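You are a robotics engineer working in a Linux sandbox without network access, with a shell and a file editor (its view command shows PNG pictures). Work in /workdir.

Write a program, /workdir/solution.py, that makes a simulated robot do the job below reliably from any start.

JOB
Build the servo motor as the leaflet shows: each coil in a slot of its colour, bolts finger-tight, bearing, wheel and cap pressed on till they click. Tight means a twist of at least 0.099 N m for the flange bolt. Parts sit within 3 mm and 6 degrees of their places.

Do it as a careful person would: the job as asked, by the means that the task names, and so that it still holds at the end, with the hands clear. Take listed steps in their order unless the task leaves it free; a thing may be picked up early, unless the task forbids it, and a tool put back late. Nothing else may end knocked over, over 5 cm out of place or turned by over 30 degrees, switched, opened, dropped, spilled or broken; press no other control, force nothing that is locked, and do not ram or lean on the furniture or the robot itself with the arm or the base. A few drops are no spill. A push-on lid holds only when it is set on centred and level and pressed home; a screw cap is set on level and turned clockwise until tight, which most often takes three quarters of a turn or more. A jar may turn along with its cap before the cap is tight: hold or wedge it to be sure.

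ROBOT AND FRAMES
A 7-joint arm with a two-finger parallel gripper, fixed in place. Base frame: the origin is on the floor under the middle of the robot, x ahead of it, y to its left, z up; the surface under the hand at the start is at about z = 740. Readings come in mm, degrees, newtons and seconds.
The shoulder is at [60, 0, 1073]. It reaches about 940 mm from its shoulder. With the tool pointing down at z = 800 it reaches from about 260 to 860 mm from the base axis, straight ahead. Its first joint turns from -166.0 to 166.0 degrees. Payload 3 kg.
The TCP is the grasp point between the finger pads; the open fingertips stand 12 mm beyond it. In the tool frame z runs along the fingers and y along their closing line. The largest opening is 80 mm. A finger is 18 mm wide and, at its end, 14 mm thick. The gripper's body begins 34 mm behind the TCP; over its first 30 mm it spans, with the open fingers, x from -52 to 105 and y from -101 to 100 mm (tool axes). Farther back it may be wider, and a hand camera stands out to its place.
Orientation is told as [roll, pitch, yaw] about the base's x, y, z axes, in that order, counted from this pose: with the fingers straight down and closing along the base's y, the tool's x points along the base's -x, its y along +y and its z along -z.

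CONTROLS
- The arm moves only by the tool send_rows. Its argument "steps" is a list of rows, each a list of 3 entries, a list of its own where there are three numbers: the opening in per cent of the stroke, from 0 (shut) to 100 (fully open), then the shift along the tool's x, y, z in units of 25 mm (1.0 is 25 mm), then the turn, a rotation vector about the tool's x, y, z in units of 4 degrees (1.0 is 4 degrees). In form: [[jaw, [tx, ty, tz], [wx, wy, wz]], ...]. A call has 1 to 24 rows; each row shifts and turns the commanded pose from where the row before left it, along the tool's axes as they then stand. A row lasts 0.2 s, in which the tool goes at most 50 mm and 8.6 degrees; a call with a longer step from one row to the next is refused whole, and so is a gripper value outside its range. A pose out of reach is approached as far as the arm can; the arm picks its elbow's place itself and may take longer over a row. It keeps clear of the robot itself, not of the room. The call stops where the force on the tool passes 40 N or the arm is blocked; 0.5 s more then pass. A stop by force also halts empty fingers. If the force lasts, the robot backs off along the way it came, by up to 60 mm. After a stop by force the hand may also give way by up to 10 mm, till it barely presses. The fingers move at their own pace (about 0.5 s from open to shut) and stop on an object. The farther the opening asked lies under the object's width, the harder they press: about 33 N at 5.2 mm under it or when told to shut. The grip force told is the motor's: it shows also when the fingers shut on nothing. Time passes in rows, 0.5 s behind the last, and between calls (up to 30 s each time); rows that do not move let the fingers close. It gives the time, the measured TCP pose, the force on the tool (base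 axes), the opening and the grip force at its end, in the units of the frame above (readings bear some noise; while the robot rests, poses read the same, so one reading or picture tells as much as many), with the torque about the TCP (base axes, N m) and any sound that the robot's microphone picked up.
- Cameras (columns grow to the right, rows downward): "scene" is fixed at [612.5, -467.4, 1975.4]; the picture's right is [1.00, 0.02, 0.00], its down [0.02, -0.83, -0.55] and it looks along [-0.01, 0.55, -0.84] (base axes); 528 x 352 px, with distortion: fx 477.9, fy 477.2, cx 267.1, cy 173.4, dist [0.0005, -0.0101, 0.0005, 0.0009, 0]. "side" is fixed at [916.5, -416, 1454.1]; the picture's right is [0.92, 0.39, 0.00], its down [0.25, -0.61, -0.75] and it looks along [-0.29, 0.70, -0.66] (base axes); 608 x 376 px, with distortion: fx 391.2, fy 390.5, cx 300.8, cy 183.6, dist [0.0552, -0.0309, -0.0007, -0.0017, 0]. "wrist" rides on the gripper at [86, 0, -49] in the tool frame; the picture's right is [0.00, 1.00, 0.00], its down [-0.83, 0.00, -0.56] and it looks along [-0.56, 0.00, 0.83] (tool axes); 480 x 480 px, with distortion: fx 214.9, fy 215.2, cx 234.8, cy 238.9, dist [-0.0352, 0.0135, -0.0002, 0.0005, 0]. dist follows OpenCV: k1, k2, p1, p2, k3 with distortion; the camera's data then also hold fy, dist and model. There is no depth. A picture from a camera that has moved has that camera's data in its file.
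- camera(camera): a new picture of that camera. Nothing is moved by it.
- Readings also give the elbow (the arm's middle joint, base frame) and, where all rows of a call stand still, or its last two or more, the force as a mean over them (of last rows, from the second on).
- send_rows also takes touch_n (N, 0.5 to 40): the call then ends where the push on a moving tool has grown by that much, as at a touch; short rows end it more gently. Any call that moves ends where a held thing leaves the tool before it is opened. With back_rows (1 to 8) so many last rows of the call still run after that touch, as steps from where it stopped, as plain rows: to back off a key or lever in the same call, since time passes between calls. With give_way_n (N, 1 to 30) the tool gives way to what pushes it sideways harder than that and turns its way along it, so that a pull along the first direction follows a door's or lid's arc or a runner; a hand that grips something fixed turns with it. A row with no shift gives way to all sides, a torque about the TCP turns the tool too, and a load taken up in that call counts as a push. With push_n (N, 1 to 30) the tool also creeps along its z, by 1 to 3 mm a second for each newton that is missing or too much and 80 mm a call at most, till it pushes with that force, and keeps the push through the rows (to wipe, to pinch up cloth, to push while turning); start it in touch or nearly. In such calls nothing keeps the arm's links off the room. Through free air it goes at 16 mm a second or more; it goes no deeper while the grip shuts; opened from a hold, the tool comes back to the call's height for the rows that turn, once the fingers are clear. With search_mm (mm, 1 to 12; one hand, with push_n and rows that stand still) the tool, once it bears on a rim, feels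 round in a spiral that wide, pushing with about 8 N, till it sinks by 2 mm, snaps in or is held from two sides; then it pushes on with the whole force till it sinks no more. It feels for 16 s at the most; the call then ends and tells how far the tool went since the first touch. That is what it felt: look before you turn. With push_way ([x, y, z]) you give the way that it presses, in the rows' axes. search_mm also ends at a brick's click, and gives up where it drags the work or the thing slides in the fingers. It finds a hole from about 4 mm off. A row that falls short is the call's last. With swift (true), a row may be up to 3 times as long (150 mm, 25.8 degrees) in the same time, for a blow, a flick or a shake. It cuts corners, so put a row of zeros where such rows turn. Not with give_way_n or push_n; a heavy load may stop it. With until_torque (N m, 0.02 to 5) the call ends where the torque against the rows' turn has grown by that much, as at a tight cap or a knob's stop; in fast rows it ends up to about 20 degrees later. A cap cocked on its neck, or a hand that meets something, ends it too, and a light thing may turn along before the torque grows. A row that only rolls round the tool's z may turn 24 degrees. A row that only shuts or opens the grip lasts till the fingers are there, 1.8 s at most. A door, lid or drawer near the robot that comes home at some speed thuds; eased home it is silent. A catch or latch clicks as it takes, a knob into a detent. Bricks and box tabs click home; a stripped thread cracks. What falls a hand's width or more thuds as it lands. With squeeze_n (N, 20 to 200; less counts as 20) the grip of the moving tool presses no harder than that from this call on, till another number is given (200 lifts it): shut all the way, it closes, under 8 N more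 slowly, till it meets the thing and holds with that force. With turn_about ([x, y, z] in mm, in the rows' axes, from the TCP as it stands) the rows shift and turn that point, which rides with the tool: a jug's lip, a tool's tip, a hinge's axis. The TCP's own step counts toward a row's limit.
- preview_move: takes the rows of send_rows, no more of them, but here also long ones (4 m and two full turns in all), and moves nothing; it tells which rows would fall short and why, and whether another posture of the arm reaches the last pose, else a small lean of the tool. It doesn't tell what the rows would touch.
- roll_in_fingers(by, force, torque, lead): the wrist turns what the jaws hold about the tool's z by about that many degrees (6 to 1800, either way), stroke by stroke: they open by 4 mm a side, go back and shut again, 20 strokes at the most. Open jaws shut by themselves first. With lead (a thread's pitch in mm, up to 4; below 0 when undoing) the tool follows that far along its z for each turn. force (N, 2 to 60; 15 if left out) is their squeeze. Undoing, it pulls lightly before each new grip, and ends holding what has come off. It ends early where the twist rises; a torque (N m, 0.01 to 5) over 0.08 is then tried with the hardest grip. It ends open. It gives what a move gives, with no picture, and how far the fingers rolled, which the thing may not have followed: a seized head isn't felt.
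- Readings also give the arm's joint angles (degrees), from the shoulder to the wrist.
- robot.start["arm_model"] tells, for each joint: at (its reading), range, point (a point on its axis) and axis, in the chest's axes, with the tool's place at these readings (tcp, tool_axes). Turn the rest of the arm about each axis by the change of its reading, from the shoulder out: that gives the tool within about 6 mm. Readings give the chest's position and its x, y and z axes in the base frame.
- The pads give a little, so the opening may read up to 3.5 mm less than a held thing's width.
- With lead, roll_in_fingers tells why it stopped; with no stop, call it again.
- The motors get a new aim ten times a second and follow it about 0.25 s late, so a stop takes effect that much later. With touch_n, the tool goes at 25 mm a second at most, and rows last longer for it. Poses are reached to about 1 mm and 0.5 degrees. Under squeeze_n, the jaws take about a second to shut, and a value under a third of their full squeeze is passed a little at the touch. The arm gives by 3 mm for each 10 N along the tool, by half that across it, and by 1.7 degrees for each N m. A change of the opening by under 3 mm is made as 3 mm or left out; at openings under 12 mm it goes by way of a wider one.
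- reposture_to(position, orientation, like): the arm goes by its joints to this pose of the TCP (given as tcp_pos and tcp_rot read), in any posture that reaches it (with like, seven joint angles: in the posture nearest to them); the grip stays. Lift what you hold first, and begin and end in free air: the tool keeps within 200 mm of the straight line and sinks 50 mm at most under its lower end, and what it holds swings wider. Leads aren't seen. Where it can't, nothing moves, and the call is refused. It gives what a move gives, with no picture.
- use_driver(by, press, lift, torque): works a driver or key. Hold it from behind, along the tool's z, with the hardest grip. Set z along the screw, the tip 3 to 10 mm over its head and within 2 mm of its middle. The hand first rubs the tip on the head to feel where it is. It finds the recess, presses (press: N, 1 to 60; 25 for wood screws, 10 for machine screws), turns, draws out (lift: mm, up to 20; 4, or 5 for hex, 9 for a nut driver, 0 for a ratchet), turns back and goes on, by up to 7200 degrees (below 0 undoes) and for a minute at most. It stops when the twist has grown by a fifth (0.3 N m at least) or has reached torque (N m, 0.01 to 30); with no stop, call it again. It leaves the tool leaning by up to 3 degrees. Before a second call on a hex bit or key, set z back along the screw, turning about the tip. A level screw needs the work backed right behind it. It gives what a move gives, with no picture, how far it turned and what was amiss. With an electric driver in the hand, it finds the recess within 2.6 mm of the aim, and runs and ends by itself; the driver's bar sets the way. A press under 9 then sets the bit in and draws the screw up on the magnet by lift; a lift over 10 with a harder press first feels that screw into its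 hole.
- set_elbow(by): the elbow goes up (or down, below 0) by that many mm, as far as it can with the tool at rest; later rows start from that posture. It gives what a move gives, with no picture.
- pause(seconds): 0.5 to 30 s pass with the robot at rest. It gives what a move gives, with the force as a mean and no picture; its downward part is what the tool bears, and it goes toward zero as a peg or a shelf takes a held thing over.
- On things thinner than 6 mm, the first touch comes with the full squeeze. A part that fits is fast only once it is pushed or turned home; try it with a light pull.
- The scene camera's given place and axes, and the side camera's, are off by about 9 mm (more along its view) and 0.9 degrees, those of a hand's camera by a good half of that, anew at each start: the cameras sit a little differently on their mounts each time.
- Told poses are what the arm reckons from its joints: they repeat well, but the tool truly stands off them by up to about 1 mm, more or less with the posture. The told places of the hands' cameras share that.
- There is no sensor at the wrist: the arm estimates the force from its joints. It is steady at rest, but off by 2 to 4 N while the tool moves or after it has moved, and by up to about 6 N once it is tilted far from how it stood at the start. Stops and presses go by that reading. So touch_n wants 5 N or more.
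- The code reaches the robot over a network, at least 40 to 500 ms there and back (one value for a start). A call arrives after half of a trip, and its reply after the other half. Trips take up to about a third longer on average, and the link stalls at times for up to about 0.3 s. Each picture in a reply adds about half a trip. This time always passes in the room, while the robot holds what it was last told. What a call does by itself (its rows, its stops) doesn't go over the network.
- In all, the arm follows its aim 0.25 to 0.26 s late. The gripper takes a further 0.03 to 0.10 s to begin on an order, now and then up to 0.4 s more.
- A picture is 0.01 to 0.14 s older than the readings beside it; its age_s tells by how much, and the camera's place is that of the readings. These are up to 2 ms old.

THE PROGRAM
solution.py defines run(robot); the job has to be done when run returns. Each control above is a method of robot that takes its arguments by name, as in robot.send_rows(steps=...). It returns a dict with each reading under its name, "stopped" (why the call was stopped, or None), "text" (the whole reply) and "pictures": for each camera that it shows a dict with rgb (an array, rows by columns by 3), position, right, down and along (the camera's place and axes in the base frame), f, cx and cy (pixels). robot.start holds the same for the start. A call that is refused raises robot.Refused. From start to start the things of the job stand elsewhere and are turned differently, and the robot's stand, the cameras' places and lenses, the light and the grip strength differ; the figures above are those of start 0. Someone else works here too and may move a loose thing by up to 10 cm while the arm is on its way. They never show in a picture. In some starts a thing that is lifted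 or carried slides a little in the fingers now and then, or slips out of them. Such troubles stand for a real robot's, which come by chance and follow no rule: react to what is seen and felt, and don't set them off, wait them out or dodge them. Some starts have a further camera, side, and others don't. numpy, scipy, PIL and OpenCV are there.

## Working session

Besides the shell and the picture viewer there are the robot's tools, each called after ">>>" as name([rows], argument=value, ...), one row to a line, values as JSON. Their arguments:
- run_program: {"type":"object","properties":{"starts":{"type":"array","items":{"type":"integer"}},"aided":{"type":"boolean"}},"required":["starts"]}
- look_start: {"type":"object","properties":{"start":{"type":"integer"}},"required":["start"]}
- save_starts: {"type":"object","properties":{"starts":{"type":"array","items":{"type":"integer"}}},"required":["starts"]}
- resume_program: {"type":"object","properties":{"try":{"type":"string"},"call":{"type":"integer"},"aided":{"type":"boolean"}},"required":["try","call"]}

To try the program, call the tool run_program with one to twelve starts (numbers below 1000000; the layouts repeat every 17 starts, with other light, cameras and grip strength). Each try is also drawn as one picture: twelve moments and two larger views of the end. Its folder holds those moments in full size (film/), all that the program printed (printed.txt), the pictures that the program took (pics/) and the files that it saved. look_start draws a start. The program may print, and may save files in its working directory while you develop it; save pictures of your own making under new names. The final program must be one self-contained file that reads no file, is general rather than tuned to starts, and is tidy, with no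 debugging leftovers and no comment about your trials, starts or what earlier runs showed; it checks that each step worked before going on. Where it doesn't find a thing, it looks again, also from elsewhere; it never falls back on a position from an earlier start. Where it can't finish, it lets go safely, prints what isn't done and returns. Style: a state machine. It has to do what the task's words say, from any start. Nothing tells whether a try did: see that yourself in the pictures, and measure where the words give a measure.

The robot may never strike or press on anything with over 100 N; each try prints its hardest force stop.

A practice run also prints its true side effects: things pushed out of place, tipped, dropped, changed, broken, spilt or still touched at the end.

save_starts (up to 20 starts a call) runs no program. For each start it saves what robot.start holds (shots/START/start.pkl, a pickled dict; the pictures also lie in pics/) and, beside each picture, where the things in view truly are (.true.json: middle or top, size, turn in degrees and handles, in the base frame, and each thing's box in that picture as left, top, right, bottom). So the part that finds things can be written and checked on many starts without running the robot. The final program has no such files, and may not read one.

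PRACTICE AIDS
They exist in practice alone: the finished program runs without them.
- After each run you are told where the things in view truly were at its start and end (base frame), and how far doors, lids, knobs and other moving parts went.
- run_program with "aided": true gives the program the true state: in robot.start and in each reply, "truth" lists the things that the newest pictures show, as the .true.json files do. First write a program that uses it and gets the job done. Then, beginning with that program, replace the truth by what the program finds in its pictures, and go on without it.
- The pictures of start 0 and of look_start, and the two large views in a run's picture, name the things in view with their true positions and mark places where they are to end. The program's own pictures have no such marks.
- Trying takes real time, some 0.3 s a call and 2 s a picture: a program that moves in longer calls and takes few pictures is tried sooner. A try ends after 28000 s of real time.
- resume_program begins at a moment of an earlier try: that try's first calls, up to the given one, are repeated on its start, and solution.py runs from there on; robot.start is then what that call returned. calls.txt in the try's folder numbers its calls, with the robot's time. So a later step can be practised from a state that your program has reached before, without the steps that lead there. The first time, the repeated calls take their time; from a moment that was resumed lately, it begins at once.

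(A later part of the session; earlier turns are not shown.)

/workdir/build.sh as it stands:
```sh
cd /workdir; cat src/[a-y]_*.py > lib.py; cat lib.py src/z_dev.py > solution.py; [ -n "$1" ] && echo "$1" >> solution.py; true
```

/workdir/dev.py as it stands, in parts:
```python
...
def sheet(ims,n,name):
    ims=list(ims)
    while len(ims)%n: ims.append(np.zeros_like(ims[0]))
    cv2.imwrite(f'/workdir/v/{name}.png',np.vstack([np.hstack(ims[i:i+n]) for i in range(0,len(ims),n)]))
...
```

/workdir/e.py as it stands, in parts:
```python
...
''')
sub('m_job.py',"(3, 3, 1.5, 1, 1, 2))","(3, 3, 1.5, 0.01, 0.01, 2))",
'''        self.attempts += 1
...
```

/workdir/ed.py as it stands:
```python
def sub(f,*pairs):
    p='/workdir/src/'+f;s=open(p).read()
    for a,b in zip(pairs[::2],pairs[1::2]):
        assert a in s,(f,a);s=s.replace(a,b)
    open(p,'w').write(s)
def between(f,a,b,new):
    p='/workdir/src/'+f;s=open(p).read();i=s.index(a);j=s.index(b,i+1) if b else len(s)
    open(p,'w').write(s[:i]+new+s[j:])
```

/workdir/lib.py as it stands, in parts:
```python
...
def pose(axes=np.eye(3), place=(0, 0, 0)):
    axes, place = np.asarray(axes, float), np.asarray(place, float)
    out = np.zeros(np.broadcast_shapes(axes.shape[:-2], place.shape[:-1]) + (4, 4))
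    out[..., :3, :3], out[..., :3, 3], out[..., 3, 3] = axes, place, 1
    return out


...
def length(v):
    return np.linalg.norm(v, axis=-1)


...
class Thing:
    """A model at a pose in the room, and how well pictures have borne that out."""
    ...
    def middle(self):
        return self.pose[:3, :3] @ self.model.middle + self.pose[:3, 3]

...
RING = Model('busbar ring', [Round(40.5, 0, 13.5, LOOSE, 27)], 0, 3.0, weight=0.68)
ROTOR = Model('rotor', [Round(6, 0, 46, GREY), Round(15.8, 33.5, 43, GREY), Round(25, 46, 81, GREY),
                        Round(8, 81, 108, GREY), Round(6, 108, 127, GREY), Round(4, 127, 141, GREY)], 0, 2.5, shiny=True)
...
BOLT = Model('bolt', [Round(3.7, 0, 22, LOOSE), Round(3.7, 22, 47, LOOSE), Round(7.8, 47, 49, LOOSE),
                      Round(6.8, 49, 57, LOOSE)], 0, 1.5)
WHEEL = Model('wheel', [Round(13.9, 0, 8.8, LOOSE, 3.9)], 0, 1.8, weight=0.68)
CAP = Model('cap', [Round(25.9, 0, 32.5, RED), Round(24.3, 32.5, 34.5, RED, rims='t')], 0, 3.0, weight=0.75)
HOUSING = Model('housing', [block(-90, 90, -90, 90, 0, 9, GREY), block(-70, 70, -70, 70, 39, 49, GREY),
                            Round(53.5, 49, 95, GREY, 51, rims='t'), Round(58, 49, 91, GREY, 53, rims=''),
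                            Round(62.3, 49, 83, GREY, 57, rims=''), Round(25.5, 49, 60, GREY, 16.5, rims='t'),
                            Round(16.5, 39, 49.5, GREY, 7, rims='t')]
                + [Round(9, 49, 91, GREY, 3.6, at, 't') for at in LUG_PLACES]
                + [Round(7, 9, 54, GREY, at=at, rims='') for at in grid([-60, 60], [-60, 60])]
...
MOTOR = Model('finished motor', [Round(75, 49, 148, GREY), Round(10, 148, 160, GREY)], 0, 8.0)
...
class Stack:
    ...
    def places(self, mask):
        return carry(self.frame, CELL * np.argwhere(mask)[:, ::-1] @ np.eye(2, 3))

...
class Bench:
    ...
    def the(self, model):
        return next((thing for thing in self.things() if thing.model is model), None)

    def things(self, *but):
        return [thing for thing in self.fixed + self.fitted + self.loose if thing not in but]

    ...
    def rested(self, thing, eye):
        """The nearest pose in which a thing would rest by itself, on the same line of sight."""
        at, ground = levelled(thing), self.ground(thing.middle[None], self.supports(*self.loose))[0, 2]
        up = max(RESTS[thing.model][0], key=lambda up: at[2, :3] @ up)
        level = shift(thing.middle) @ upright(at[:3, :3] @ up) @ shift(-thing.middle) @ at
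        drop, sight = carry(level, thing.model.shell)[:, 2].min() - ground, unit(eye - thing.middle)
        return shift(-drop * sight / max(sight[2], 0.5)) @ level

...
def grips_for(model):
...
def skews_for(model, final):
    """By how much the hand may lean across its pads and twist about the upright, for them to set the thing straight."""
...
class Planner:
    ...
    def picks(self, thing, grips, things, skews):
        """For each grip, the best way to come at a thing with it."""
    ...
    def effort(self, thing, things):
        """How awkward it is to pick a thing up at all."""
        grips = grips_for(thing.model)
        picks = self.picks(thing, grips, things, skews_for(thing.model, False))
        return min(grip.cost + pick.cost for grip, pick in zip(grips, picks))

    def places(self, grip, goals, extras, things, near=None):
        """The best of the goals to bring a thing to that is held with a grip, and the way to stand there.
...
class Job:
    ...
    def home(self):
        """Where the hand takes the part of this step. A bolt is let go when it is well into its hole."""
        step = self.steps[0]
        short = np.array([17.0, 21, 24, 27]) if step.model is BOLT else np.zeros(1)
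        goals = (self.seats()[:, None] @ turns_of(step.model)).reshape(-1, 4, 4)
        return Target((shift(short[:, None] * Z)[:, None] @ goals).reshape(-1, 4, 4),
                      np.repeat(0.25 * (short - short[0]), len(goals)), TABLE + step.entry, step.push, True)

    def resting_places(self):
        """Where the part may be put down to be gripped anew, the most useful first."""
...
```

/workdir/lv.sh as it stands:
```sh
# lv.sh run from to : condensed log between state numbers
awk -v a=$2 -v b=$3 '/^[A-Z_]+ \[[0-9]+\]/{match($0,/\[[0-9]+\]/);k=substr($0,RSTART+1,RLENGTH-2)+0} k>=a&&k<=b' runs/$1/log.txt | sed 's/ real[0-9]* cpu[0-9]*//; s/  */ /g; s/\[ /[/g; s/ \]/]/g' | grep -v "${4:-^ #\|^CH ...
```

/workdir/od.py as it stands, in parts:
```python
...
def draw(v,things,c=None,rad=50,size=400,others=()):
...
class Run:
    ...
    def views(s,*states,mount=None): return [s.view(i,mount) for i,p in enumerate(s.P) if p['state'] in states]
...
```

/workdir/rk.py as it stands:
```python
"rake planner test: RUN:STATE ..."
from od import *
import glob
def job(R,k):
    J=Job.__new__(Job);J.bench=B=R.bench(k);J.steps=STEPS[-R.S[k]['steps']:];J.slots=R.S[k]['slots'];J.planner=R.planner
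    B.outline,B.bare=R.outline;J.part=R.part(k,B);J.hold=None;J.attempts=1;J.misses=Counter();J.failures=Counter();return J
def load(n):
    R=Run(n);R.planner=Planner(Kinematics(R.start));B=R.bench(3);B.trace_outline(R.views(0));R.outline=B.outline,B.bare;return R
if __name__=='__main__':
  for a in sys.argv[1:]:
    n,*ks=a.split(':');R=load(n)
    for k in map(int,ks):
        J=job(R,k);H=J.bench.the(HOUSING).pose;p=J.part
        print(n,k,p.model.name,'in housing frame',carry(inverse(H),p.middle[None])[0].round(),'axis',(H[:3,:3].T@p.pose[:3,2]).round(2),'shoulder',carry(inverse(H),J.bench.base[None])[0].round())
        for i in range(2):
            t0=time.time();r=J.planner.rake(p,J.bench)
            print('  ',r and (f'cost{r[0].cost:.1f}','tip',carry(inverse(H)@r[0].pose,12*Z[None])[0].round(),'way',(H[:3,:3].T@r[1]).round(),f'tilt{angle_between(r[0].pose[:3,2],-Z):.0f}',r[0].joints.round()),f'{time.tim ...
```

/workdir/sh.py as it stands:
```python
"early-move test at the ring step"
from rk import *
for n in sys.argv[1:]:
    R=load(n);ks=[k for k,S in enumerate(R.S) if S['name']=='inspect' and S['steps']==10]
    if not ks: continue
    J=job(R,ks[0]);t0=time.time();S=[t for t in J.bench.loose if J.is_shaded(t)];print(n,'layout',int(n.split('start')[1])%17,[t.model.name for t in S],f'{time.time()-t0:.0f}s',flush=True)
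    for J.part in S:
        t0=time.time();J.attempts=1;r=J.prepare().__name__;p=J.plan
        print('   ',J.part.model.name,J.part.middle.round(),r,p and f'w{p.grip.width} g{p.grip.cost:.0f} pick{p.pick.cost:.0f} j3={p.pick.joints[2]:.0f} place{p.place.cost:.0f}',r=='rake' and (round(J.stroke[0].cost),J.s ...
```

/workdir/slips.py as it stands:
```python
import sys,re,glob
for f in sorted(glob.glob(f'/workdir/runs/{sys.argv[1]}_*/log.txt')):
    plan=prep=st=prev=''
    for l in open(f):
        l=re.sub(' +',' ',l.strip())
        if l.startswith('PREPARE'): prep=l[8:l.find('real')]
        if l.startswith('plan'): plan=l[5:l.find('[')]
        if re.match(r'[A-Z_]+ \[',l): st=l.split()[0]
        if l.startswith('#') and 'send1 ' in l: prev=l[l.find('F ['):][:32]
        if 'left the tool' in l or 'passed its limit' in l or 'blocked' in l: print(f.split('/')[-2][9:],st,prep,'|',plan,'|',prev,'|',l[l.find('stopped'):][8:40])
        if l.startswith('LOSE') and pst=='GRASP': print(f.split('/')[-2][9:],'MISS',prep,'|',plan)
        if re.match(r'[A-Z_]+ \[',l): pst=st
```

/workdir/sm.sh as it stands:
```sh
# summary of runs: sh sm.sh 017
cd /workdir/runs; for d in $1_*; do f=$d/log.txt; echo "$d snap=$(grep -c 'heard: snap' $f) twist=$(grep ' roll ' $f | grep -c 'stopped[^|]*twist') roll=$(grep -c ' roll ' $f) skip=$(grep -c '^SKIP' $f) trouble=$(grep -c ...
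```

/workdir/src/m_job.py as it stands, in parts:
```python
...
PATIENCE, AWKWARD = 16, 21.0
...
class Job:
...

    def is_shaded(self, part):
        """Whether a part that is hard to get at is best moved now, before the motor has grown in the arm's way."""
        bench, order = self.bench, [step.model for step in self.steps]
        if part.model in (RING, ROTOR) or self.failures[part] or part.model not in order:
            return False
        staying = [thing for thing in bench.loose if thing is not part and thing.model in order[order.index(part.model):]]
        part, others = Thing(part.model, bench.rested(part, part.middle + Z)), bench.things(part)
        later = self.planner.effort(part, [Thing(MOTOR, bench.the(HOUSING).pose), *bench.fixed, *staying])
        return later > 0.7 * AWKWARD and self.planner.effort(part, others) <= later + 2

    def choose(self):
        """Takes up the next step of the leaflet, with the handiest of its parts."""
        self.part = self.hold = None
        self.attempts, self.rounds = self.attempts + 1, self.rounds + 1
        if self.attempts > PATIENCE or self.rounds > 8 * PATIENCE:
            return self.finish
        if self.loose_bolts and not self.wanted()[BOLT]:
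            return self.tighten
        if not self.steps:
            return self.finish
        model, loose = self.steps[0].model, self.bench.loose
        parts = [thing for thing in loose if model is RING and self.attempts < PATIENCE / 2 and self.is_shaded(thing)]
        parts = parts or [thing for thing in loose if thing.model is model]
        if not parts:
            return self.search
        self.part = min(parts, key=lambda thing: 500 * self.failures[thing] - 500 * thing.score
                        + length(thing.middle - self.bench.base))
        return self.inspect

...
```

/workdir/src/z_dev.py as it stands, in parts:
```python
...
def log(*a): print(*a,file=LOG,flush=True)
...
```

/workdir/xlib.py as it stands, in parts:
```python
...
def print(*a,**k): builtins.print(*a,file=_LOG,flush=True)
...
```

```bash
cd /workdir && cat > q.py <<'EOF'
from ed import *
between('m_job.py','    def is_shaded(self, part):','    def choose(','''    def is_shaded(self, bolt):
        """Whether a bolt that is hard to get at is best moved now, before the motor has grown in the arm's way."""
        bench, others = self.bench, self.bench.things(bolt)
        staying = [thing for thing in others if thing in bench.fixed or thing.model in (BOLT, WHEEL, CAP)]
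        bolt = Thing(BOLT, bench.rested(bolt, bolt.middle + Z))
        later = self.planner.effort(bolt, [Thing(MOTOR, bench.the(HOUSING).pose), *staying])
        return later > 0.7 * AWKWARD and self.planner.effort(bolt, others) <= later + 2

''')
sub('m_job.py','''        parts = [thing for thing in loose if model is RING and self.attempts < PATIENCE / 2 and self.is_shaded(thing)]
''','''        early = model is RING and self.attempts < PATIENCE / 2
        parts = [thing for thing in loose
                 if early and thing.model is BOLT and not self.failures[thing] and self.is_shaded(thing)]
''')
EOF
python3 q.py; sh build.sh "def DEV(J): skip(J)"; timeout 560 python3 fake.py 7 | tail -5; grep -c . /tmp/fk/log.txt; grep "TROUBLE\|Error\|RAKE\|SKIP" /tmp/fk/log.txt | head
```

```text
The motor is built.
847
```

>>> run_program(starts=[102,106,107,109,110,111,113,118], aided=true)

```text
start 102: the program ran to its end; ended at 2394 s after 773 calls; force stops 0; side effects: none; picture: runs/018_start102/film.png
truly, at the start (base frame, mm): red coil middle [539.0, 412.0, 771.0], turned 109.0 degrees; yellow coil middle [359.0, 252.0, 771.0], turned -91.0 degrees; blue coil middle [252.0, 391.0, 771.0], turned 40.0 degrees; red coil middle [353.0, 674.0, 771.0], turned 42.0 degrees; yellow coil middle [536.0, 447.0, 772.0], turned -45.0 degrees; blue coil middle [392.0, 505.0, 774.0], turned 51.0 degrees; red coil middle [223.0, 598.0, 771.0], turned 149.0 degrees; yellow coil middle [527.0, 227.0, 771.0], turned 136.0 degrees; blue coil middle [489.0, 594.0, 771.0], turned -49.0 degrees; servo rotor middle [873.0, 292.0, 810.0], turned -6.0 degrees; busbar ring middle [714.0, 410.0, 747.0], turned 64.0 degrees; rear housing middle [946.0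, 93.0, 766.0], turned 6.0 degrees; sealed bearing middle [777.0, 123.0, 745.0], turned -57.0 degrees; flange bolt middle [177.0, 467.0, 746.0], turned -150.0 degrees; flange bolt middle [613.0, 160.0, 746.0], turned -30.0 degrees; flange bolt middle [450.0, 319.0, 746.0], turned 20.0 degrees
truly, at the end (base frame, mm): red coil middle [571.0, 297.0, 823.0], turned -146.0 degrees; yellow coil middle [591.0, 282.0, 823.0], turned -106.0 degrees; blue coil middle [622.0, 349.0, 823.0], turned 56.0 degrees; red coil middle [635.0, 303.0, 823.0], turned -24.0 degrees; yellow coil middle [469.0, 364.0, 750.0], turned -30.0 degrees; blue coil middle [617.0, 284.0, 823.0], turned -65.0 degrees; red coil middle [598.0, 356.0, 823.0], turned 95.0 degrees; yellow coil middle [575.0, 344.0, 823.0], turned 136.0 degrees; blue coil middle [564.0, 322.0, 823.0], turned 174.0 degrees; servo rotor middle [601.0, 318.0, 826.0], turned -1.0 degrees; busbar ring middle [602.0, 319.0, 855.0], turned -31.0 degrees; rear housing middle [601.0, 318.0, 858.0], turned -45.0 degrees; sealed bearing middle [601.0, 318.0, 871.0], turned -37.0 degrees; flange bolt middle [667.0, 318.0, 851.0], turned -115.0 degrees; flange bolt middle [535.0, 318.0, 851.0], turned -129.0 degrees; flange bolt middle [601.0, 384.0, 851.0], turned 102.0 degrees
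The motor is built.

start 106: the program ran to its end; ended at 1772 s after 644 calls; force stops 0; side effects: none; picture: runs/018_start106/film.png
truly, at the start (base frame, mm): red coil middle [674.0, -38.0, 771.0], turned 131.0 degrees; yellow coil middle [770.0, -78.0, 771.0], turned -10.0 degrees; blue coil middle [465.0, 241.0, 771.0], turned 121.0 degrees; red coil middle [586.0, 179.0, 774.0], turned 88.0 degrees; yellow coil middle [635.0, 134.0, 774.0], turned 32.0 degrees; blue coil middle [819.0, -42.0, 771.0], turned -87.0 degrees; red coil middle [582.0, -41.0, 771.0], turned 21.0 degrees; yellow coil middle [789.0, 152.0, 771.0], turned 175.0 degrees; blue coil middle [610.0, 79.0, 774.0], turned 163.0 degrees; servo rotor middle [821.0, -438.0, 765.0], turned -140.0 degrees; busbar ring middle [709.0, -513.0, 747.0], turned -6.0 degrees; rear housing middle [548.0, -608.0, 766.0], turned -127.0 degrees; sealed bearing middle [461.0, -301.0, 745.0], turned 78.0 degrees; flange bolt middle [810.0, -144.0, 746.0], turned -53.0 degrees; flange bolt middle [762.0, -207.0, 746.0], turned -56.0 degrees; flange bolt middle [507.0, -98.0, 748.0], turned 125.0 degrees
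truly, at the end (base frame, mm): red coil middle [613.0, -144.0, 823.0], turned 170.0 degrees; yellow coil middle [618.0, -169.0, 823.0], turned -150.0 degrees; blue coil middle [626.0, -121.0, 823.0], turned 130.0 degrees; red coil middle [663.0, -186.0, 823.0], turned -70.0 degrees; yellow coil middle [683.0, -169.0, 823.0], turned -30.0 degrees; blue coil middle [687.0, -144.0, 823.0], turned 10.0 degrees; red coil middle [674.0, -122.0, 823.0], turned 51.0 degrees; yellow coil middle [650.0, -113.0, 823.0], turned 90.0 degrees; blue coil middle [637.0, -186.0, 823.0], turned -110.0 degrees; servo rotor middle [650.0, -150.0, 826.0], turned -34.0 degrees; busbar ring middle [651.0, -150.0, 855.0], turned 14.0 degrees; rear housing middle [650.0, -150.0, 858.0], turned -90.0 degrees; sealed bearing middle [650.0, -150.0, 871.0], turned 94.0 degrees; flange bolt middle [697.0, -104.0, 851.0], turned 56.0 degrees; flange bolt middle [697.0, -197.0, 851.0], turned -93.0 degrees; flange bolt middle [603.0, -104.0, 851.0], turned 83.0 degrees
The motor is built.

start 107: the program ran to its end; ended at 596 s after 344 calls; force stops 0; side effects: none; picture: runs/018_start107/film.png
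truly, at the start (base frame, mm): red coil middle [529.0, -24.0, 774.0], turned -90.0 degrees; yellow coil middle [461.0, 156.0, 771.0], turned -89.0 degrees; blue coil middle [813.0, 92.0, 771.0], turned 179.0 degrees; red coil middle [659.0, 218.0, 771.0], turned 68.0 degrees; yellow coil middle [810.0, -87.0, 771.0], turned 79.0 degrees; blue coil middle [540.0, -227.0, 771.0], turned 82.0 degrees; red coil middle [437.0, -13.0, 771.0], turned 179.0 degrees; yellow coil middle [590.0, 145.0, 774.0], turned 178.0 degrees; blue coil middle [662.0, -77.0, 771.0], turned -90.0 degrees; servo rotor middle [798.0, -203.0, 810.0], turned 101.0 degrees; busbar ring middle [836.0, -330.0, 747.0], turned -131.0 degrees; rear housing middle [623.0, -520.0, 766.0], turned -46.0 degrees; sealed bearing middle [468.0, -371.0, 745.0], turned 36.0 degrees; flange bolt middle [560.0, -75.0, 746.0], turned 111.0 degrees; flange bolt middle [498.0, -445.0, 746.0], turned 180.0 degrees; flange bolt middle [485.0, -59.0, 746.0], turned 53.0 degrees
truly, at the end (base frame, mm): red coil middle [663.0, -235.0, 823.0], turned -70.0 degrees; yellow coil middle [618.0, -219.0, 823.0], turned -149.0 degrees; blue coil middle [687.0, -194.0, 823.0], turned 10.0 degrees; red coil middle [674.0, -172.0, 823.0], turned 50.0 degrees; yellow coil middle [682.0, -219.0, 823.0], turned -29.0 degrees; blue coil middle [626.0, -171.0, 823.0], turned 130.0 degrees; red coil middle [613.0, -193.0, 823.0], turned 169.0 degrees; yellow coil middle [650.0, -163.0, 823.0], turned 90.0 degrees; blue coil middle [637.0, -235.0, 823.0], turned -110.0 degrees; servo rotor middle [809.0, -121.0, 765.0], turned -12.0 degrees; busbar ring middle [650.0, -201.0, 855.0], turned -142.0 degrees; rear housing middle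 [623.0, -520.0, 766.0], turned -46.0 degrees; sealed bearing middle [468.0, -371.0, 745.0], turned 36.0 degrees; flange bolt middle [560.0, -75.0, 746.0], turned 111.0 degrees; flange bolt middle [498.0, -445.0, 746.0], turned 180.0 degrees; flange bolt middle [485.0, -59.0, 746.0], turned 53.0 degrees
Not done: 1 x rotor, 1 x bearing, 1 x rear housing, 4 x bolt, 1 x wheel, 1 x cap

start 109: the program ran to its end; ended at 1672 s after 511 calls; force stops 0; side effects: none; picture: runs/018_start109/film.png
truly, at the start (base frame, mm): red coil middle [171.0, 804.0, 771.0], turned -144.0 degrees; yellow coil middle [427.0, 602.0, 771.0], turned -164.0 degrees; blue coil middle [310.0, 455.0, 771.0], turned 73.0 degrees; red coil middle [366.0, 523.0, 771.0], turned -104.0 degrees; yellow coil middle [154.0, 477.0, 771.0], turned -71.0 degrees; blue coil middle [46.0, 667.0, 771.0], turned 113.0 degrees; red coil middle [245.0, 686.0, 774.0], turned -56.0 degrees; yellow coil middle [292.0, 578.0, 774.0], turned 15.0 degrees; blue coil middle [391.0, 685.0, 771.0], turned 108.0 degrees; servo rotor middle [426.0, 344.0, 810.0], turned -20.0 degrees; busbar ring middle [552.0, 239.0, 747.0], turned -92.0 degrees; rear housing middle [805.0, 221.0, 766.0], turned 174.0 degrees; sealed bearing middle [653.0, 96.0, 745.0], turned 137.0 degrees; flange bolt middle [235.0, 378.0, 746.0], turned -115.0 degrees; flange bolt middle [575.0, 386.0, 746.0], turned -3.0 degrees; flange bolt middle [687.0, 287.0, 746.0], turned -26.0 degrees
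truly, at the end (base frame, mm): red coil middle [457.0, 497.0, 823.0], turned 95.0 degrees; yellow coil middle [450.0, 423.0, 823.0], turned -105.0 degrees; blue coil middle [481.0, 490.0, 823.0], turned 55.0 degrees; red coil middle [429.0, 438.0, 823.0], turned -145.0 degrees; yellow coil middle [433.0, 486.0, 823.0], turned 135.0 degrees; blue coil middle [476.0, 426.0, 823.0], turned -65.0 degrees; red coil middle [494.0, 444.0, 823.0], turned -25.0 degrees; yellow coil middle [496.0, 469.0, 823.0], turned 15.0 degrees; blue coil middle [422.0, 463.0, 823.0], turned 175.0 degrees; servo rotor middle [459.0, 460.0, 826.0], turned -16.0 degrees; busbar ring middle [459.0, 459.0, 855.0], turned -73.0 degrees; rear housing middle [459.0, 460.0, 858.0], turned -135.0 degrees; sealed bearing middle [459.0, 460.0, 871.0], turned -180.0 degrees; flange bolt middle [460.0, 394.0, 851.0], turned -81.0 degrees; flange bolt middle [394.0, 460.0, 851.0], turned 118.0 degrees; flange bolt middle [460.0, 526.0, 851.0], turned 106.0 degrees
The motor is built.

start 110: the program ran to its end; ended at 1849 s after 566 calls; force stops 0; side effects: none; picture: runs/018_start110/film.png
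truly, at the start (base frame, mm): red coil middle [224.0, 422.0, 774.0], turned -164.0 degrees; yellow coil middle [46.0, 532.0, 771.0], turned 105.0 degrees; blue coil middle [481.0, 482.0, 771.0], turned -24.0 degrees; red coil middle [401.0, 431.0, 771.0], turned 26.0 degrees; yellow coil middle [311.0, 346.0, 771.0], turned -131.0 degrees; blue coil middle [156.0, 448.0, 774.0], turned 116.0 degrees; red coil middle [284.0, 538.0, 774.0], turned -127.0 degrees; yellow coil middle [171.0, 545.0, 774.0], turned -121.0 degrees; blue coil middle [584.0, 344.0, 771.0], turned 2.0 degrees; servo rotor middle [664.0, 328.0, 810.0], turned -81.0 degrees; busbar ring middle [646.0, -36.0, 747.0], turned -42.0 degrees; rear housing middle [751.0, 128.0, 766.0], turned 76.0 degrees; sealed bearing middle [556.0, 67.0, 745.0], turned -165.0 degrees; flange bolt middle [181.0, 270.0, 746.0], turned -73.0 degrees; flange bolt middle [403.0, 210.0, 746.0], turned 12.0 degrees; flange bolt middle [461.0, 20.0, 746.0], turned -123.0 degrees
truly, at the end (base frame, mm): red coil middle [429.0, 297.0, 823.0], turned -147.0 degrees; yellow coil middle [496.0, 328.0, 823.0], turned 15.0 degrees; blue coil middle [422.0, 322.0, 823.0], turned 175.0 degrees; red coil middle [493.0, 302.0, 823.0], turned -24.0 degrees; yellow coil middle [450.0, 282.0, 823.0], turned -104.0 degrees; blue coil middle [481.0, 349.0, 823.0], turned 55.0 degrees; red coil middle [457.0, 356.0, 823.0], turned 95.0 degrees; yellow coil middle [433.0, 345.0, 823.0], turned 135.0 degrees; blue coil middle [476.0, 284.0, 823.0], turned -65.0 degrees; servo rotor middle [460.0, 318.0, 826.0], turned -65.0 degrees; busbar ring middle [461.0, 319.0, 855.0], turned -16.0 degrees; rear housing middle [459.0, 318.0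, 858.0], turned 135.0 degrees; sealed bearing middle [460.0, 318.0, 871.0], turned -135.0 degrees; flange bolt middle [460.0, 252.0, 851.0], turned -83.0 degrees; flange bolt middle [394.0, 318.0, 851.0], turned 99.0 degrees; flange bolt middle [526.0, 318.0, 851.0], turned -83.0 degrees
The motor is built.

start 111: the program ran to its end; ended at 1626 s after 561 calls; force stops 0; side effects: none; picture: runs/018_start111/film.png
truly, at the start (base frame, mm): red coil middle [446.0, 605.0, 771.0], turned 70.0 degrees; yellow coil middle [67.0, 658.0, 771.0], turned -37.0 degrees; blue coil middle [76.0, 584.0, 771.0], turned 22.0 degrees; red coil middle [544.0, 559.0, 771.0], turned 77.0 degrees; yellow coil middle [332.0, 629.0, 774.0], turned 26.0 degrees; blue coil middle [261.0, 513.0, 774.0], turned -42.0 degrees; red coil middle [286.0, 792.0, 771.0], turned 83.0 degrees; yellow coil middle [252.0, 710.0, 774.0], turned -62.0 degrees; blue coil middle [117.0, 529.0, 771.0], turned -61.0 degrees; servo rotor middle [572.0, 109.0, 810.0], turned -142.0 degrees; busbar ring middle [505.0, 317.0, 747.0], turned 85.0 degrees; rear housing middle [749.0, 246.0, 766.0], turned -54.0 degrees; sealed bearing middle [669.0, 130.0, 745.0], turned 26.0 degrees; flange bolt middle [328.0, 298.0, 746.0], turned -170.0 degrees; flange bolt middle [513.0, 647.0, 746.0], turned 75.0 degrees; flange bolt middle [345.0, 408.0, 746.0], turned -73.0 degrees
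truly, at the end (base frame, mm): red coil middle [456.0, 497.0, 823.0], turned 95.0 degrees; yellow coil middle [450.0, 423.0, 823.0], turned -105.0 degrees; blue coil middle [481.0, 490.0, 823.0], turned 57.0 degrees; red coil middle [429.0, 438.0, 823.0], turned -146.0 degrees; yellow coil middle [496.0, 470.0, 823.0], turned 15.0 degrees; blue coil middle [422.0, 463.0, 823.0], turned 175.0 degrees; red coil middle [494.0, 444.0, 823.0], turned -24.0 degrees; yellow coil middle [433.0, 486.0, 823.0], turned 135.0 degrees; blue coil middle [476.0, 426.0, 823.0], turned -64.0 degrees; servo rotor middle [460.0, 460.0, 826.0], turned -98.0 degrees; busbar ring middle [459.0, 460.0, 855.0], turned 96.0 degrees; rear housing middle [460.0, 460.0, 858.0], turned -45.0 degrees; sealed bearing middle [460.0, 460.0, 871.0], turned 66.0 degrees; flange bolt middle [394.0, 460.0, 851.0], turned 111.0 degrees; flange bolt middle [460.0, 394.0, 851.0], turned -144.0 degrees; flange bolt middle [460.0, 526.0, 851.0], turned 97.0 degrees
The motor is built.

start 113: the program ran to its end; ended at 1995 s after 685 calls; force stops 0; side effects: none; picture: runs/018_start113/film.png
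truly, at the start (base frame, mm): red coil middle [409.0, 453.0, 771.0], turned 128.0 degrees; yellow coil middle [138.0, 541.0, 771.0], turned -96.0 degrees; blue coil middle [526.0, 556.0, 771.0], turned 125.0 degrees; red coil middle [468.0, 639.0, 771.0], turned 92.0 degrees; yellow coil middle [163.0, 478.0, 771.0], turned 20.0 degrees; blue coil middle [245.0, 403.0, 771.0], turned -70.0 degrees; red coil middle [201.0, 552.0, 774.0], turned 103.0 degrees; yellow coil middle [310.0, 734.0, 771.0], turned 71.0 degrees; blue coil middle [677.0, 489.0, 771.0], turned -26.0 degrees; servo rotor middle [676.0, 392.0, 810.0], turned 58.0 degrees; busbar ring middle [591.0, 243.0, 747.0], turned 153.0 degrees; rear housing middle [789.0, 230.0, 766.0], turned -53.0 degrees; sealed bearing middle [774.0, 85.0, 745.0], turned 100.0 degrees; flange bolt middle [370.0, 404.0, 746.0], turned -29.0 degrees; flange bolt middle [321.0, 354.0, 746.0], turned -155.0 degrees; flange bolt middle [383.0, 302.0, 748.0], turned -66.0 degrees
truly, at the end (base frame, mm): red coil middle [527.0, 426.0, 823.0], turned 94.0 degrees; yellow coil middle [504.0, 416.0, 823.0], turned 135.0 degrees; blue coil middle [552.0, 420.0, 823.0], turned 55.0 degrees; red coil middle [564.0, 373.0, 823.0], turned -25.0 degrees; yellow coil middle [521.0, 353.0, 823.0], turned -105.0 degrees; blue coil middle [546.0, 355.0, 823.0], turned -65.0 degrees; red coil middle [499.0, 368.0, 823.0], turned -145.0 degrees; yellow coil middle [566.0, 399.0, 823.0], turned 15.0 degrees; blue coil middle [493.0, 392.0, 823.0], turned 175.0 degrees; servo rotor middle [530.0, 389.0, 826.0], turned 60.0 degrees; busbar ring middle [531.0, 388.0, 855.0], turned 177.0 degrees; rear housing middle [530.0, 389.0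, 858.0], turned -45.0 degrees; sealed bearing middle [530.0, 389.0, 871.0], turned 135.0 degrees; flange bolt middle [464.0, 389.0, 851.0], turned 89.0 degrees; flange bolt middle [596.0, 389.0, 851.0], turned -53.0 degrees; flange bolt middle [530.0, 455.0, 851.0], turned 119.0 degrees
The motor is built.

start 118: the program ran to its end; ended at 2391 s after 877 calls; force stops 0; side effects: none; picture: runs/018_start118/film.png
truly, at the start (base frame, mm): red coil middle [431.0, 587.0, 771.0], turned -51.0 degrees; yellow coil middle [258.0, 503.0, 771.0], turned 99.0 degrees; blue coil middle [332.0, 558.0, 771.0], turned 141.0 degrees; red coil middle [137.0, 408.0, 771.0], turned -93.0 degrees; yellow coil middle [359.0, 662.0, 771.0], turned -92.0 degrees; blue coil middle [167.0, 804.0, 751.0], turned -173.0 degrees; red coil middle [180.0, 361.0, 751.0], turned -68.0 degrees; yellow coil middle [327.0, 347.0, 771.0], turned 19.0 degrees; blue coil middle [39.0, 715.0, 771.0], turned 0.0 degrees; servo rotor middle [599.0, 421.0, 810.0], turned -49.0 degrees; busbar ring middle [450.0, 334.0, 747.0], turned -108.0 degrees; rear housing middle [789.0, 277.0, 766.0], turned -157.0 degrees; sealed bearing middle [379.0, 236.0, 745.0], turned 14.0 degrees; flange bolt middle [302.0, 234.0, 746.0], turned -74.0 degrees; flange bolt middle [92.0, 463.0, 746.0], turned 93.0 degrees; flange bolt middle [508.0, 429.0, 746.0], turned -82.0 degrees
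truly, at the end (base frame, mm): red coil middle [385.0, 497.0, 823.0], turned 95.0 degrees; yellow coil middle [362.0, 486.0, 823.0], turned 135.0 degrees; blue coil middle [351.0, 463.0, 823.0], turned 175.0 degrees; red coil middle [358.0, 438.0, 823.0], turned -145.0 degrees; yellow coil middle [379.0, 424.0, 823.0], turned -105.0 degrees; blue coil middle [410.0, 490.0, 823.0], turned 56.0 degrees; red coil middle [423.0, 444.0, 823.0], turned -25.0 degrees; yellow coil middle [425.0, 469.0, 823.0], turned 15.0 degrees; blue coil middle [405.0, 426.0, 823.0], turned -64.0 degrees; servo rotor middle [389.0, 459.0, 826.0], turned -29.0 degrees; busbar ring middle [389.0, 460.0, 855.0], turned -71.0 degrees; rear housing middle [389.0, 460.0, 858.0], turned -136.0 degrees; sealed bearing middle [389.0, 459.0, 871.0], turned 24.0 degrees; flange bolt middle [455.0, 460.0, 851.0], turned -48.0 degrees; flange bolt middle [91.0, 463.0, 746.0], turned 162.0 degrees; flange bolt middle [323.0, 460.0, 851.0], turned 131.0 degrees
The motor is built.
```

```bash
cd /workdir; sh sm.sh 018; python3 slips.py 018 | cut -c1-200
```

```text
018_start102 snap=3 twist=4 roll=12 skip=1 trouble=2 left=2 thud=0 search=6 rake=4 putback=0 push=0 states=312 END t 2393.5 mem 661 cpu 566.125540701
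018_start106 snap=3 twist=4 roll=11 skip=0 trouble=0 left=0 thud=0 search=2 rake=0 putback=0 push=0 states=256 END t 1771.6 mem 679 cpu 297.896801909
018_start107 snap=0 twist=0 roll=0 skip=0 trouble=1 left=1 thud=0 search=1 rake=0 putback=0 push=0 states=168 END t 595.8 mem 697 cpu 171.592596173
018_start109 snap=3 twist=4 roll=12 skip=0 trouble=0 left=0 thud=0 search=0 rake=0 putback=0 push=0 states=210 END t 1671.8 mem 671 cpu 197.06506688
018_start110 snap=3 twist=4 roll=12 skip=0 trouble=0 left=0 thud=0 search=1 rake=1 putback=0 push=0 states=232 END t 1849.2 mem 707 cpu 276.831550911
018_start111 snap=3 twist=4 roll=12 skip=0 trouble=0 left=0 thud=0 search=0 rake=0 putback=0 push=0 states=226 END t 1625.9 mem 624 cpu 240.164712416
018_start113 snap=3 twist=4 roll=12 skip=0 trouble=4 left=4 thud=1 search=5 rake=1 putback=0 push=0 states=273 END t 1994.6 mem 675 cpu 288.644568363
018_start118 snap=3 twist=3 roll=9 skip=1 trouble=0 left=0 thud=0 search=16 rake=7 putback=0 push=0 states=360 END t 2390.6 mem 721 cpu 533.023225323
102 GRASP [132] blue coil [251.5 390.6 770.4] yaw40.0 tilt0.1 s0.54  | home=True w21 grip0.0 pick0.8/0 open37 place2.4/0  | F [-0.4 2.3 3.8] w 20.4 | in row 4: the held thing left th
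102 GRASP [256] bolt [691.8 135.6 746.1] yaw-0.3 tilt85.4 s0.30  | home=True w8 grip1.8 pick6.5/22 open24 place6.4/63  | F [-1. 0.2 1.3] w 6.5 | in row 4: the held thing left th
106 MISS [102] bolt [ 762.1 -206.8 746.3] yaw-126.7 tilt85.4 s0.31  | home=False w8 grip7.0 pick25.7/10 open45 place0.8/10 
106 MISS [125] busbar ring [ 709.4 -512.6 746.7] yaw83.0 tilt0.1 s0.54  | home=True w13.5 grip1.8 pick2.1/20 open30 place4.9/20 
107 GRASP [118] rotor [ 798. -202.7 810.4] yaw77.9 tilt0.1 s0.61  | home=True w12 grip0.0 pick1.0/0 open28 place1.5/0  | F [1. 2.2 1.2] w 11.8 | in row 5: the held thing left th
113 GRASP [4] red coil [201.5 551.2 772.7] yaw102.8 tilt0.1 s0.63  | home=True w21 grip0.0 pick0.5/0 open37 place2.3/0  | F [0.6 0. 1.9] w 20.3 | in row 5: the held thing left th
113 GRASP [74] yellow coil [137.5 540.8 770.5] yaw-95.8 tilt0.1 s0.62  | home=True w21 grip0.0 pick0.5/0 open37 place2.4/0  | F [-0.6 0.7 1.1] w 20.3 | in row 4: the held thing left th
113 GRASP [158] rotor [675.6 391.5 810.4] yaw35.3 tilt0.1 s0.60  | home=True w12 grip0.0 pick0.6/0 open28 place1.5/0  | F [-0.2 0.9 2.2] w 11.7 | in row 4: the held thing left th
113 CARRY [216] bolt [370.1 403.9 746.1] yaw42.5 tilt85.4 s0.32  | home=True w8 grip1.8 pick5.9/22 open24 place6.4/63  | F [-1. 0.3 -0.9] w 6.5 | in row 5: the held thing left th
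118 MISS [203] bolt [508.3 428.8 746.4] yaw-155.9 tilt85.4 s0.52  | home=False w57 grip9.4 pick20.2/10 open74 place1.6/10 
118 MISS [210] bolt [507.4 429.7 746.3] yaw-154.5 tilt85.4 s0.51  | home=False w57 grip9.4 pick19.6/10 open80 place1.6/10 
118 MISS [249] bolt [583.3 371.2 749.2] yaw42.2 tilt85.5 s0.24  | home=False w57 grip9.4 pick4.2/10 open73 place0.6/10 
118 MISS [262] bolt [584. 371.2 749.2] yaw42.9 tilt85.4 s0.23  | home=False w57 grip9.4 pick4.3/10 open73 place0.6/10 
118 MISS [305] bolt [410.7 353.3 755.3] yaw-134.3 tilt85.4 s0.27  | home=False w57 grip17.0 pick5.4/30 open73 place8.9/30 
```

```bash
cd /workdir && sh lv.sh 018_start107 116 136 'zzz' 200 | head -70; grep -c INSPECT runs/018_start107/log.txt
```

```text
CHOOSE [116] busbar ring [650.1 -200.2 854.8] yaw150.0 tilt0.0 s0.61
INSPECT [117] rotor [798.5 -203.1 810.5] yaw91.4 tilt0.1 s0.57
 #268 t488 send6 [806.6 -206.9 920.1] F [2.2 1.7 0.4] w 80.0 
 pic 72 true [798.0, -203.0, 810.0] yaw101.0 tilt0
 confirm rotor [-0.6 0.4 -0.1] tilt0 0.61
PREPARE [118] rotor [798. -202.7 810.4] yaw77.9 tilt0.1 s0.61
 plan home=True w12 grip0.0 pick1.0/0 open28 place1.5/0 [650. -200.2 756.]
APPROACH [119] rotor [798. -202.7 810.4] yaw77.9 tilt0.1 s0.61
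 #270 t490 send4 [798.2 -202.7 937.] F [1.9 0.2 -0.9] w 49.9 
 pic 73 true [798.0, -203.0, 810.0] yaw101.0 tilt0
 confirm rotor [-0. 0. -0.] tilt0 0.62
GRASP [120] rotor [798. -202.7 810.4] yaw81.2 tilt0.1 s0.62
 #272 t492 send1 [798.2 -202.9 937.] F [1.9 0.3 -0.9] w 28.0 
 #273 t496 send12 {'touch_n': 8.0} [797.9 -203.2 862.2] F [0.1 1.5 -0.1] w 28.0 
 #274 t497 send1 [797.7 -203. 862.9] F [1. 2.2 1.2] w 11.8 
 #275 t499 send5 [797.6 -202.3 923.9] F [1.3 -0.5 0.] w 0.0 stopped in row 5: the held thing left the tool; the commanded pose is now the measured one
 TROUBLE [' ~~~~~~~~~~~~~~~^^', ' File "solution.py", line 1618, in watch_load']
RECOVER [121] rotor [797.9 -202.2 871.4] yaw138.0 tilt0.3 s0.62
 #276 t500 send1 [797.5 -202.3 924.] F [1.6 -0.6 0.4] w 30.1 
 #277 t501 send4 [797.8 -201.9 964.] F [1.1 0.3 -1.6] w 30.1 
LOSE [122] rotor [797.6 -203. 932.4] yaw138.0 tilt0.3 s0.62
SEARCH [123]
 #278 t504 send8 [834.5 -203. 923.6] F [1.1 0.8 0.8] w 80.0 
 pic 74 
 #280 t509 send23 [766.2 -221.4 923.7] F [0.1 0.9 -0.7] w 80.0 [-3 49 -20 67 9 70 -51] 
 pic 75 
 #282 t513 send15 [750.6 -122.6 901.3] F [0.2 0.8 1.2] w 80.0 [24 41 -39 96 22 43 39] 
 #283 t514 repo [751. -122.4 901.6] F [0.6 0.7 -1.1] w 80.0 [9 36 -20 97 3 40 50] [8 38 -19 96 4 42 49] 
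 #284 t516 repo [750.9 -122.7 901.1] F [-0.4 0.2 -1.7] w 80.0 [-7 34 -1 97 -12 41 60] [-8 34 0 97 -13 41 60] 
 pic 76 
 #286 t518 send7 [796.7 -66.9 865.] F [-0.1 0.5 -0.1] w 80.0 
 pic 77 
 rear housing[623. -520. 766.]t0s0.58 cap[475. -571. 757.]t0s0.48 bearing[469. -372. 745.]t0s0.51 wheel[539. -301. 744.]t0s0.52 bolt[486. -59. 745.]t85s0.51 bolt[436. -291. 745.]t85s0.51 bolt[499. -44
CHOOSE [124]
INSPECT [125] rotor [809.7 -120.6 764.7] yaw70.9 tilt90.1 s0.36
 #288 t527 send7 [782.8 -87. 872.5] F [2.1 0.7 0.8] w 80.0 
 pic 78 true [809.0, -121.0, 765.0] yaw-12.0 tilt90
 #290 t530 send10 [759.6 -127.5 872.] F [0.7 0.9 0.5] w 80.0 
 pic 79 true [809.0, -121.0, 765.0] yaw-12.0 tilt90
 confirm rotor [0.2 0.7 0.1] tilt90 0.42
PREPARE [126] rotor [809.9 -119.9 764.8] yaw114.5 tilt90.0 s0.42
CHOOSE [127] rotor [809.9 -119.9 764.8] yaw114.5 tilt90.0 s0.42
INSPECT [128] rotor [809.9 -119.9 764.8] yaw114.5 tilt90.0 s0.42
 #292 t532 send2 [759.5 -126.5 872.1] F [1. 1.3 -0.1] w 80.0 
 pic 80 true [809.0, -121.0, 765.0] yaw-12.0 tilt90
 #294 t535 send10 [784. -85.9 872.3] F [1.3 -0.6 0.3] w 80.0 
 pic 81 true [809.0, -121.0, 765.0] yaw-12.0 tilt90
 confirm rotor [-0.2 -0.6 0.] tilt90 0.43
PREPARE [129] rotor [809.8 -120.6 764.8] yaw-63.3 tilt90.0 s0.43
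CHOOSE [130] rotor [809.8 -120.6 764.8] yaw-63.3 tilt90.0 s0.43
INSPECT [131] rotor [809.8 -120.6 764.8] yaw-63.3 tilt90.0 s0.43
 #296 t537 send2 [783.2 -86.7 871.7] F [0.3 -0.1 0.9] w 80.0 
 pic 82 true [809.0, -121.0, 765.0] yaw-12.0 tilt90
 #298 t540 send10 [759.5 -127.1 871.5] F [0.4 1.5 0.1] w 80.0 
 pic 83 true [809.0, -121.0, 765.0] yaw-12.0 tilt90
 confirm rotor [0.1 -0.1 0.] tilt90 0.41
PREPARE [132] rotor [809.8 -120.7 764.9] yaw-95.1 tilt89.9 s0.41
CHOOSE [133] rotor [809.8 -120.7 764.9] yaw-95.1 tilt89.9 s0.41
INSPECT [134] rotor [809.8 -120.7 764.9] yaw-95.1 tilt89.9 s0.41
 #300 t542 send2 [759.8 -127.3 871.5] F [0.6 1.1 0.] w 80.0 
 pic 84 true [809.0, -121.0, 765.0] yaw-12.0 tilt90
 #302 t545 send10 [783.2 -86.4 871.9] F [-0.1 0.9 -0.4] w 80.0 
 pic 85 true [809.0, -121.0, 765.0] yaw-12.0 tilt90
 confirm rotor [0.2 1. 0.] tilt90 0.39
PREPARE [135] rotor [810. -119.7 764.9] yaw41.6 tilt90.0 s0.39
CHOOSE [136] rotor [810. -119.7 764.9] yaw41.6 tilt90.0 s0.39
26
```

```bash
cd /workdir && cat why.py && cat > q.py <<'EOF'
from rk import *
R=load('018_start107');k=129
J=job(R,k);H=J.bench.the(HOUSING).pose;p=J.part;P=J.planner;B=J.bench
for t in B.things(p):
    if length(t.middle-p.middle)<300: print(t.model.name,t.middle.round(),end='; ')
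print('axis',p.pose[:3,2].round(2),p.pose[:3,3].round(),B.base)
G=grips_for(ROTOR);K=P.picks(p,G,J.others(),skews_for(ROTOR,False))
for g,s in zip(G,K):
    if np.isfinite(s.cost): print(g.width,g.cost,g.final,g.pose[:3,3].round(),g.pose[:3,2].round(2),round(s.cost,1),[round(P.places(g,*t[:2],J.others())[1].cost,1) for t in [J.home(),*J.resting_places()]])
sheet([draw(v,B.things()) for v in R.views(k-1)],2,'a')
EOF
timeout 500 python3 q.py
```

```text
from od import *
def why(P,tool,op,O):
    out=[];K=P.kinematics
    for w in [tool,tool@shift(0,0,-25),tool@shift(0,0,-55),shift(30*Z)@tool]:
        f=carry(w,finger_points(op));p=carry(w,PALM_POINTS)
        out.append(f'{gaps(f,O,12.).min():.1f},{f[:,2].min()-TABLE:.1f},{gaps(p,O,25.).min():.0f}')
    q,ok=K.solve(tool[None]);r=[int(K.solve(w[None],q,settle=False,rounds=8)[1][0]) for w in (tool@shift(0,0,-75),shift(60*Z)@tool)]
    return *out,int(ok[0]),r,q[0].round(),P.link_gaps(q,O).round()
housing [ 650. -200.  788.]; leaflet [967. -30. 880.]; tray [971.  75. 749.]; rotor stand [ 725. -370.  760.]; red coil [ 613. -194.  822.]; red coil [ 663. -236.  822.]; red coil [ 674. -171.  822.]; yellow coil [ 617. -219.  822.]; yellow coil [ 650. -163.  822.]; yellow coil [ 683. -219.  822.]; blue coil [ 626. -171.  822.]; blue coil [ 637. -236.  822.]; blue coil [ 687. -194.  822.]; busbar ring [ 650. -200.  855.]; bolt [560. -75. 746.]; axis [0.21 0.98 0.  ] [ 795. -190.  765.] [ 60.   0. 740.]
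```

View /workdir/v/a.png

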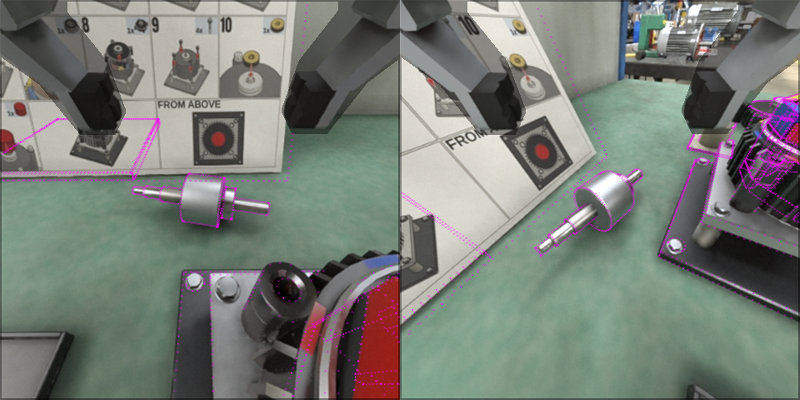

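```bash
cd /workdir && cat > fx.py <<'EOF'
"fixtures found per run, by layout"
import pickle,glob,sys,numpy as np
rows=[]
for f in sum((glob.glob(f'runs/{p}_*/log.pkl') for p in sys.argv[1:]),[]):
    D=pickle.load(open(f,'rb'));n=f.split('/')[1];S=D['states']
    if len(S)<4: continue
    F=S[3]['fixed'];rows.append((int(n.split('start')[1])%17,n,' '.join(f"{m[:4]}{m[-1]}({p[0,3]:.0f},{p[1,3]:.0f}){s:.2f}" for m,p,s in F if m!='rack post'),sum(m=='rack post' for m,p,s in F)))
for r in sorted(rows): print(*r)
EOF
timeout 500 python3 fx.py 014 017 018
```

```text
0 014_start68 housg(601,318)0.56 leaft(620,679)0.81 trayy(767,672)0.53 rackk(488,205)0.48 rotod(774,251)0.78 4
0 017_start85 housg(601,319)0.54 leaft(617,681)0.73 trayy(375,474)0.49 rackk(488,206)0.46 rotod(773,253)0.75 4
0 018_start102 housg(601,318)0.60 leaft(619,680)0.80 trayy(375,474)0.50 rackk(488,206)0.46 rotod(774,251)0.75 4
1 014_start69 housg(531,389)0.61 leaft(501,751)0.40 trayy(310,531)0.54 rackk(418,276)0.51 rotod(705,322)0.74 4
1 017_start86 housg(530,389)0.67 leaft(500,751)0.71 trayy(799,594)0.61 rackk(417,275)0.52 rotod(703,322)0.74 4
2 014_start70  0
2 017_start87 housg(460,389)0.50 leaft(1024,643)0.74 trayy(233,545)0.49 rackk(347,276)0.38 rotod(633,321)0.56 4
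3 017_start88 housg(389,460)0.61 leaft(313,876)0.73 trayy(459,882)0.56 rackk(276,346)0.50 rotod(562,393)0.75 4
4 014_start72 housg(650,-150)0.66 leaft(890,80)0.49 trayy(600,119)0.51 rackk(490,-150)0.52 rotod(725,-320)0.76 4
4 018_start106 housg(650,-150)0.68 leaft(889,73)0.74 trayy(600,119)0.56 rackk(490,-151)0.56 rotod(725,-320)0.79 4
5 014_start73 housg(650,-199)0.65 leaft(868,183)0.77 trayy(599,70)0.58 rackk(490,-200)0.56 rotod(725,-369)0.74 4
5 018_start107 housg(650,-200)0.63 leaft(869,181)0.72 trayy(971,75)0.50 rackk(490,-200)0.54 rotod(725,-370)0.75 4
6 014_start74 housg(318,460)0.62 leaft(290,763)0.79 trayy(92,615)0.46 rackk(205,347)0.45 rotod(491,393)0.77 4
6 017_start91 housg(318,460)0.56 leaft(289,763)0.84 trayy(92,616)0.47 rackk(205,347)0.55 rotod(491,393)0.75 4
7 018_start109 housg(459,460)0.64 leaft(458,777)0.62 trayy(233,616)0.51 rackk(539,732)0.70 rotod(633,393)0.77 4
8 014_start76 housg(460,318)0.58 leaft(350,760)0.84 trayy(495,745)0.67 rackk(672,498)0.77 rotod(633,251)0.78 4
8 018_start110 housg(460,317)0.61 leaft(345,767)0.59 trayy(229,490)0.48 rackk(347,205)0.62 rotod(633,250)0.73 4
9 017_start94 housg(460,460)0.65 leaft(450,780)0.78 trayy(243,614)0.50 rackk(347,347)0.51 rotod(633,393)0.76 4
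9 018_start111 housg(459,460)0.68 leaft(450,780)0.86 trayy(242,614)0.51 rackk(346,347)0.57 rotod(633,392)0.79 4
10 017_start95 housg(460,390)0.62 leaft(387,773)0.69 trayy(234,545)0.54 rackk(347,277)0.55 rotod(633,323)0.81 4
11 018_start113 housg(530,389)0.57 leaft(569,750)0.71 trayy(305,544)0.46 rackk(417,276)0.48 rotod(703,321)0.69 4
16 014_start84 housg(389,460)0.51 leaft(305,826)0.48 trayy(162,616)0.54 rackk(276,348)0.40 rotod(562,393)0.61 4
16 017_start101 housg(388,460)0.60 leaft(300,825)0.74 trayy(441,860)0.51 rackk(275,347)0.53 rotod(562,393)0.68 4
16 018_start118 housg(388,460)0.63 leaft(292,830)0.50 trayy(592,764)0.71 rackk(275,347)0.46 rotod(562,393)0.70 4
```

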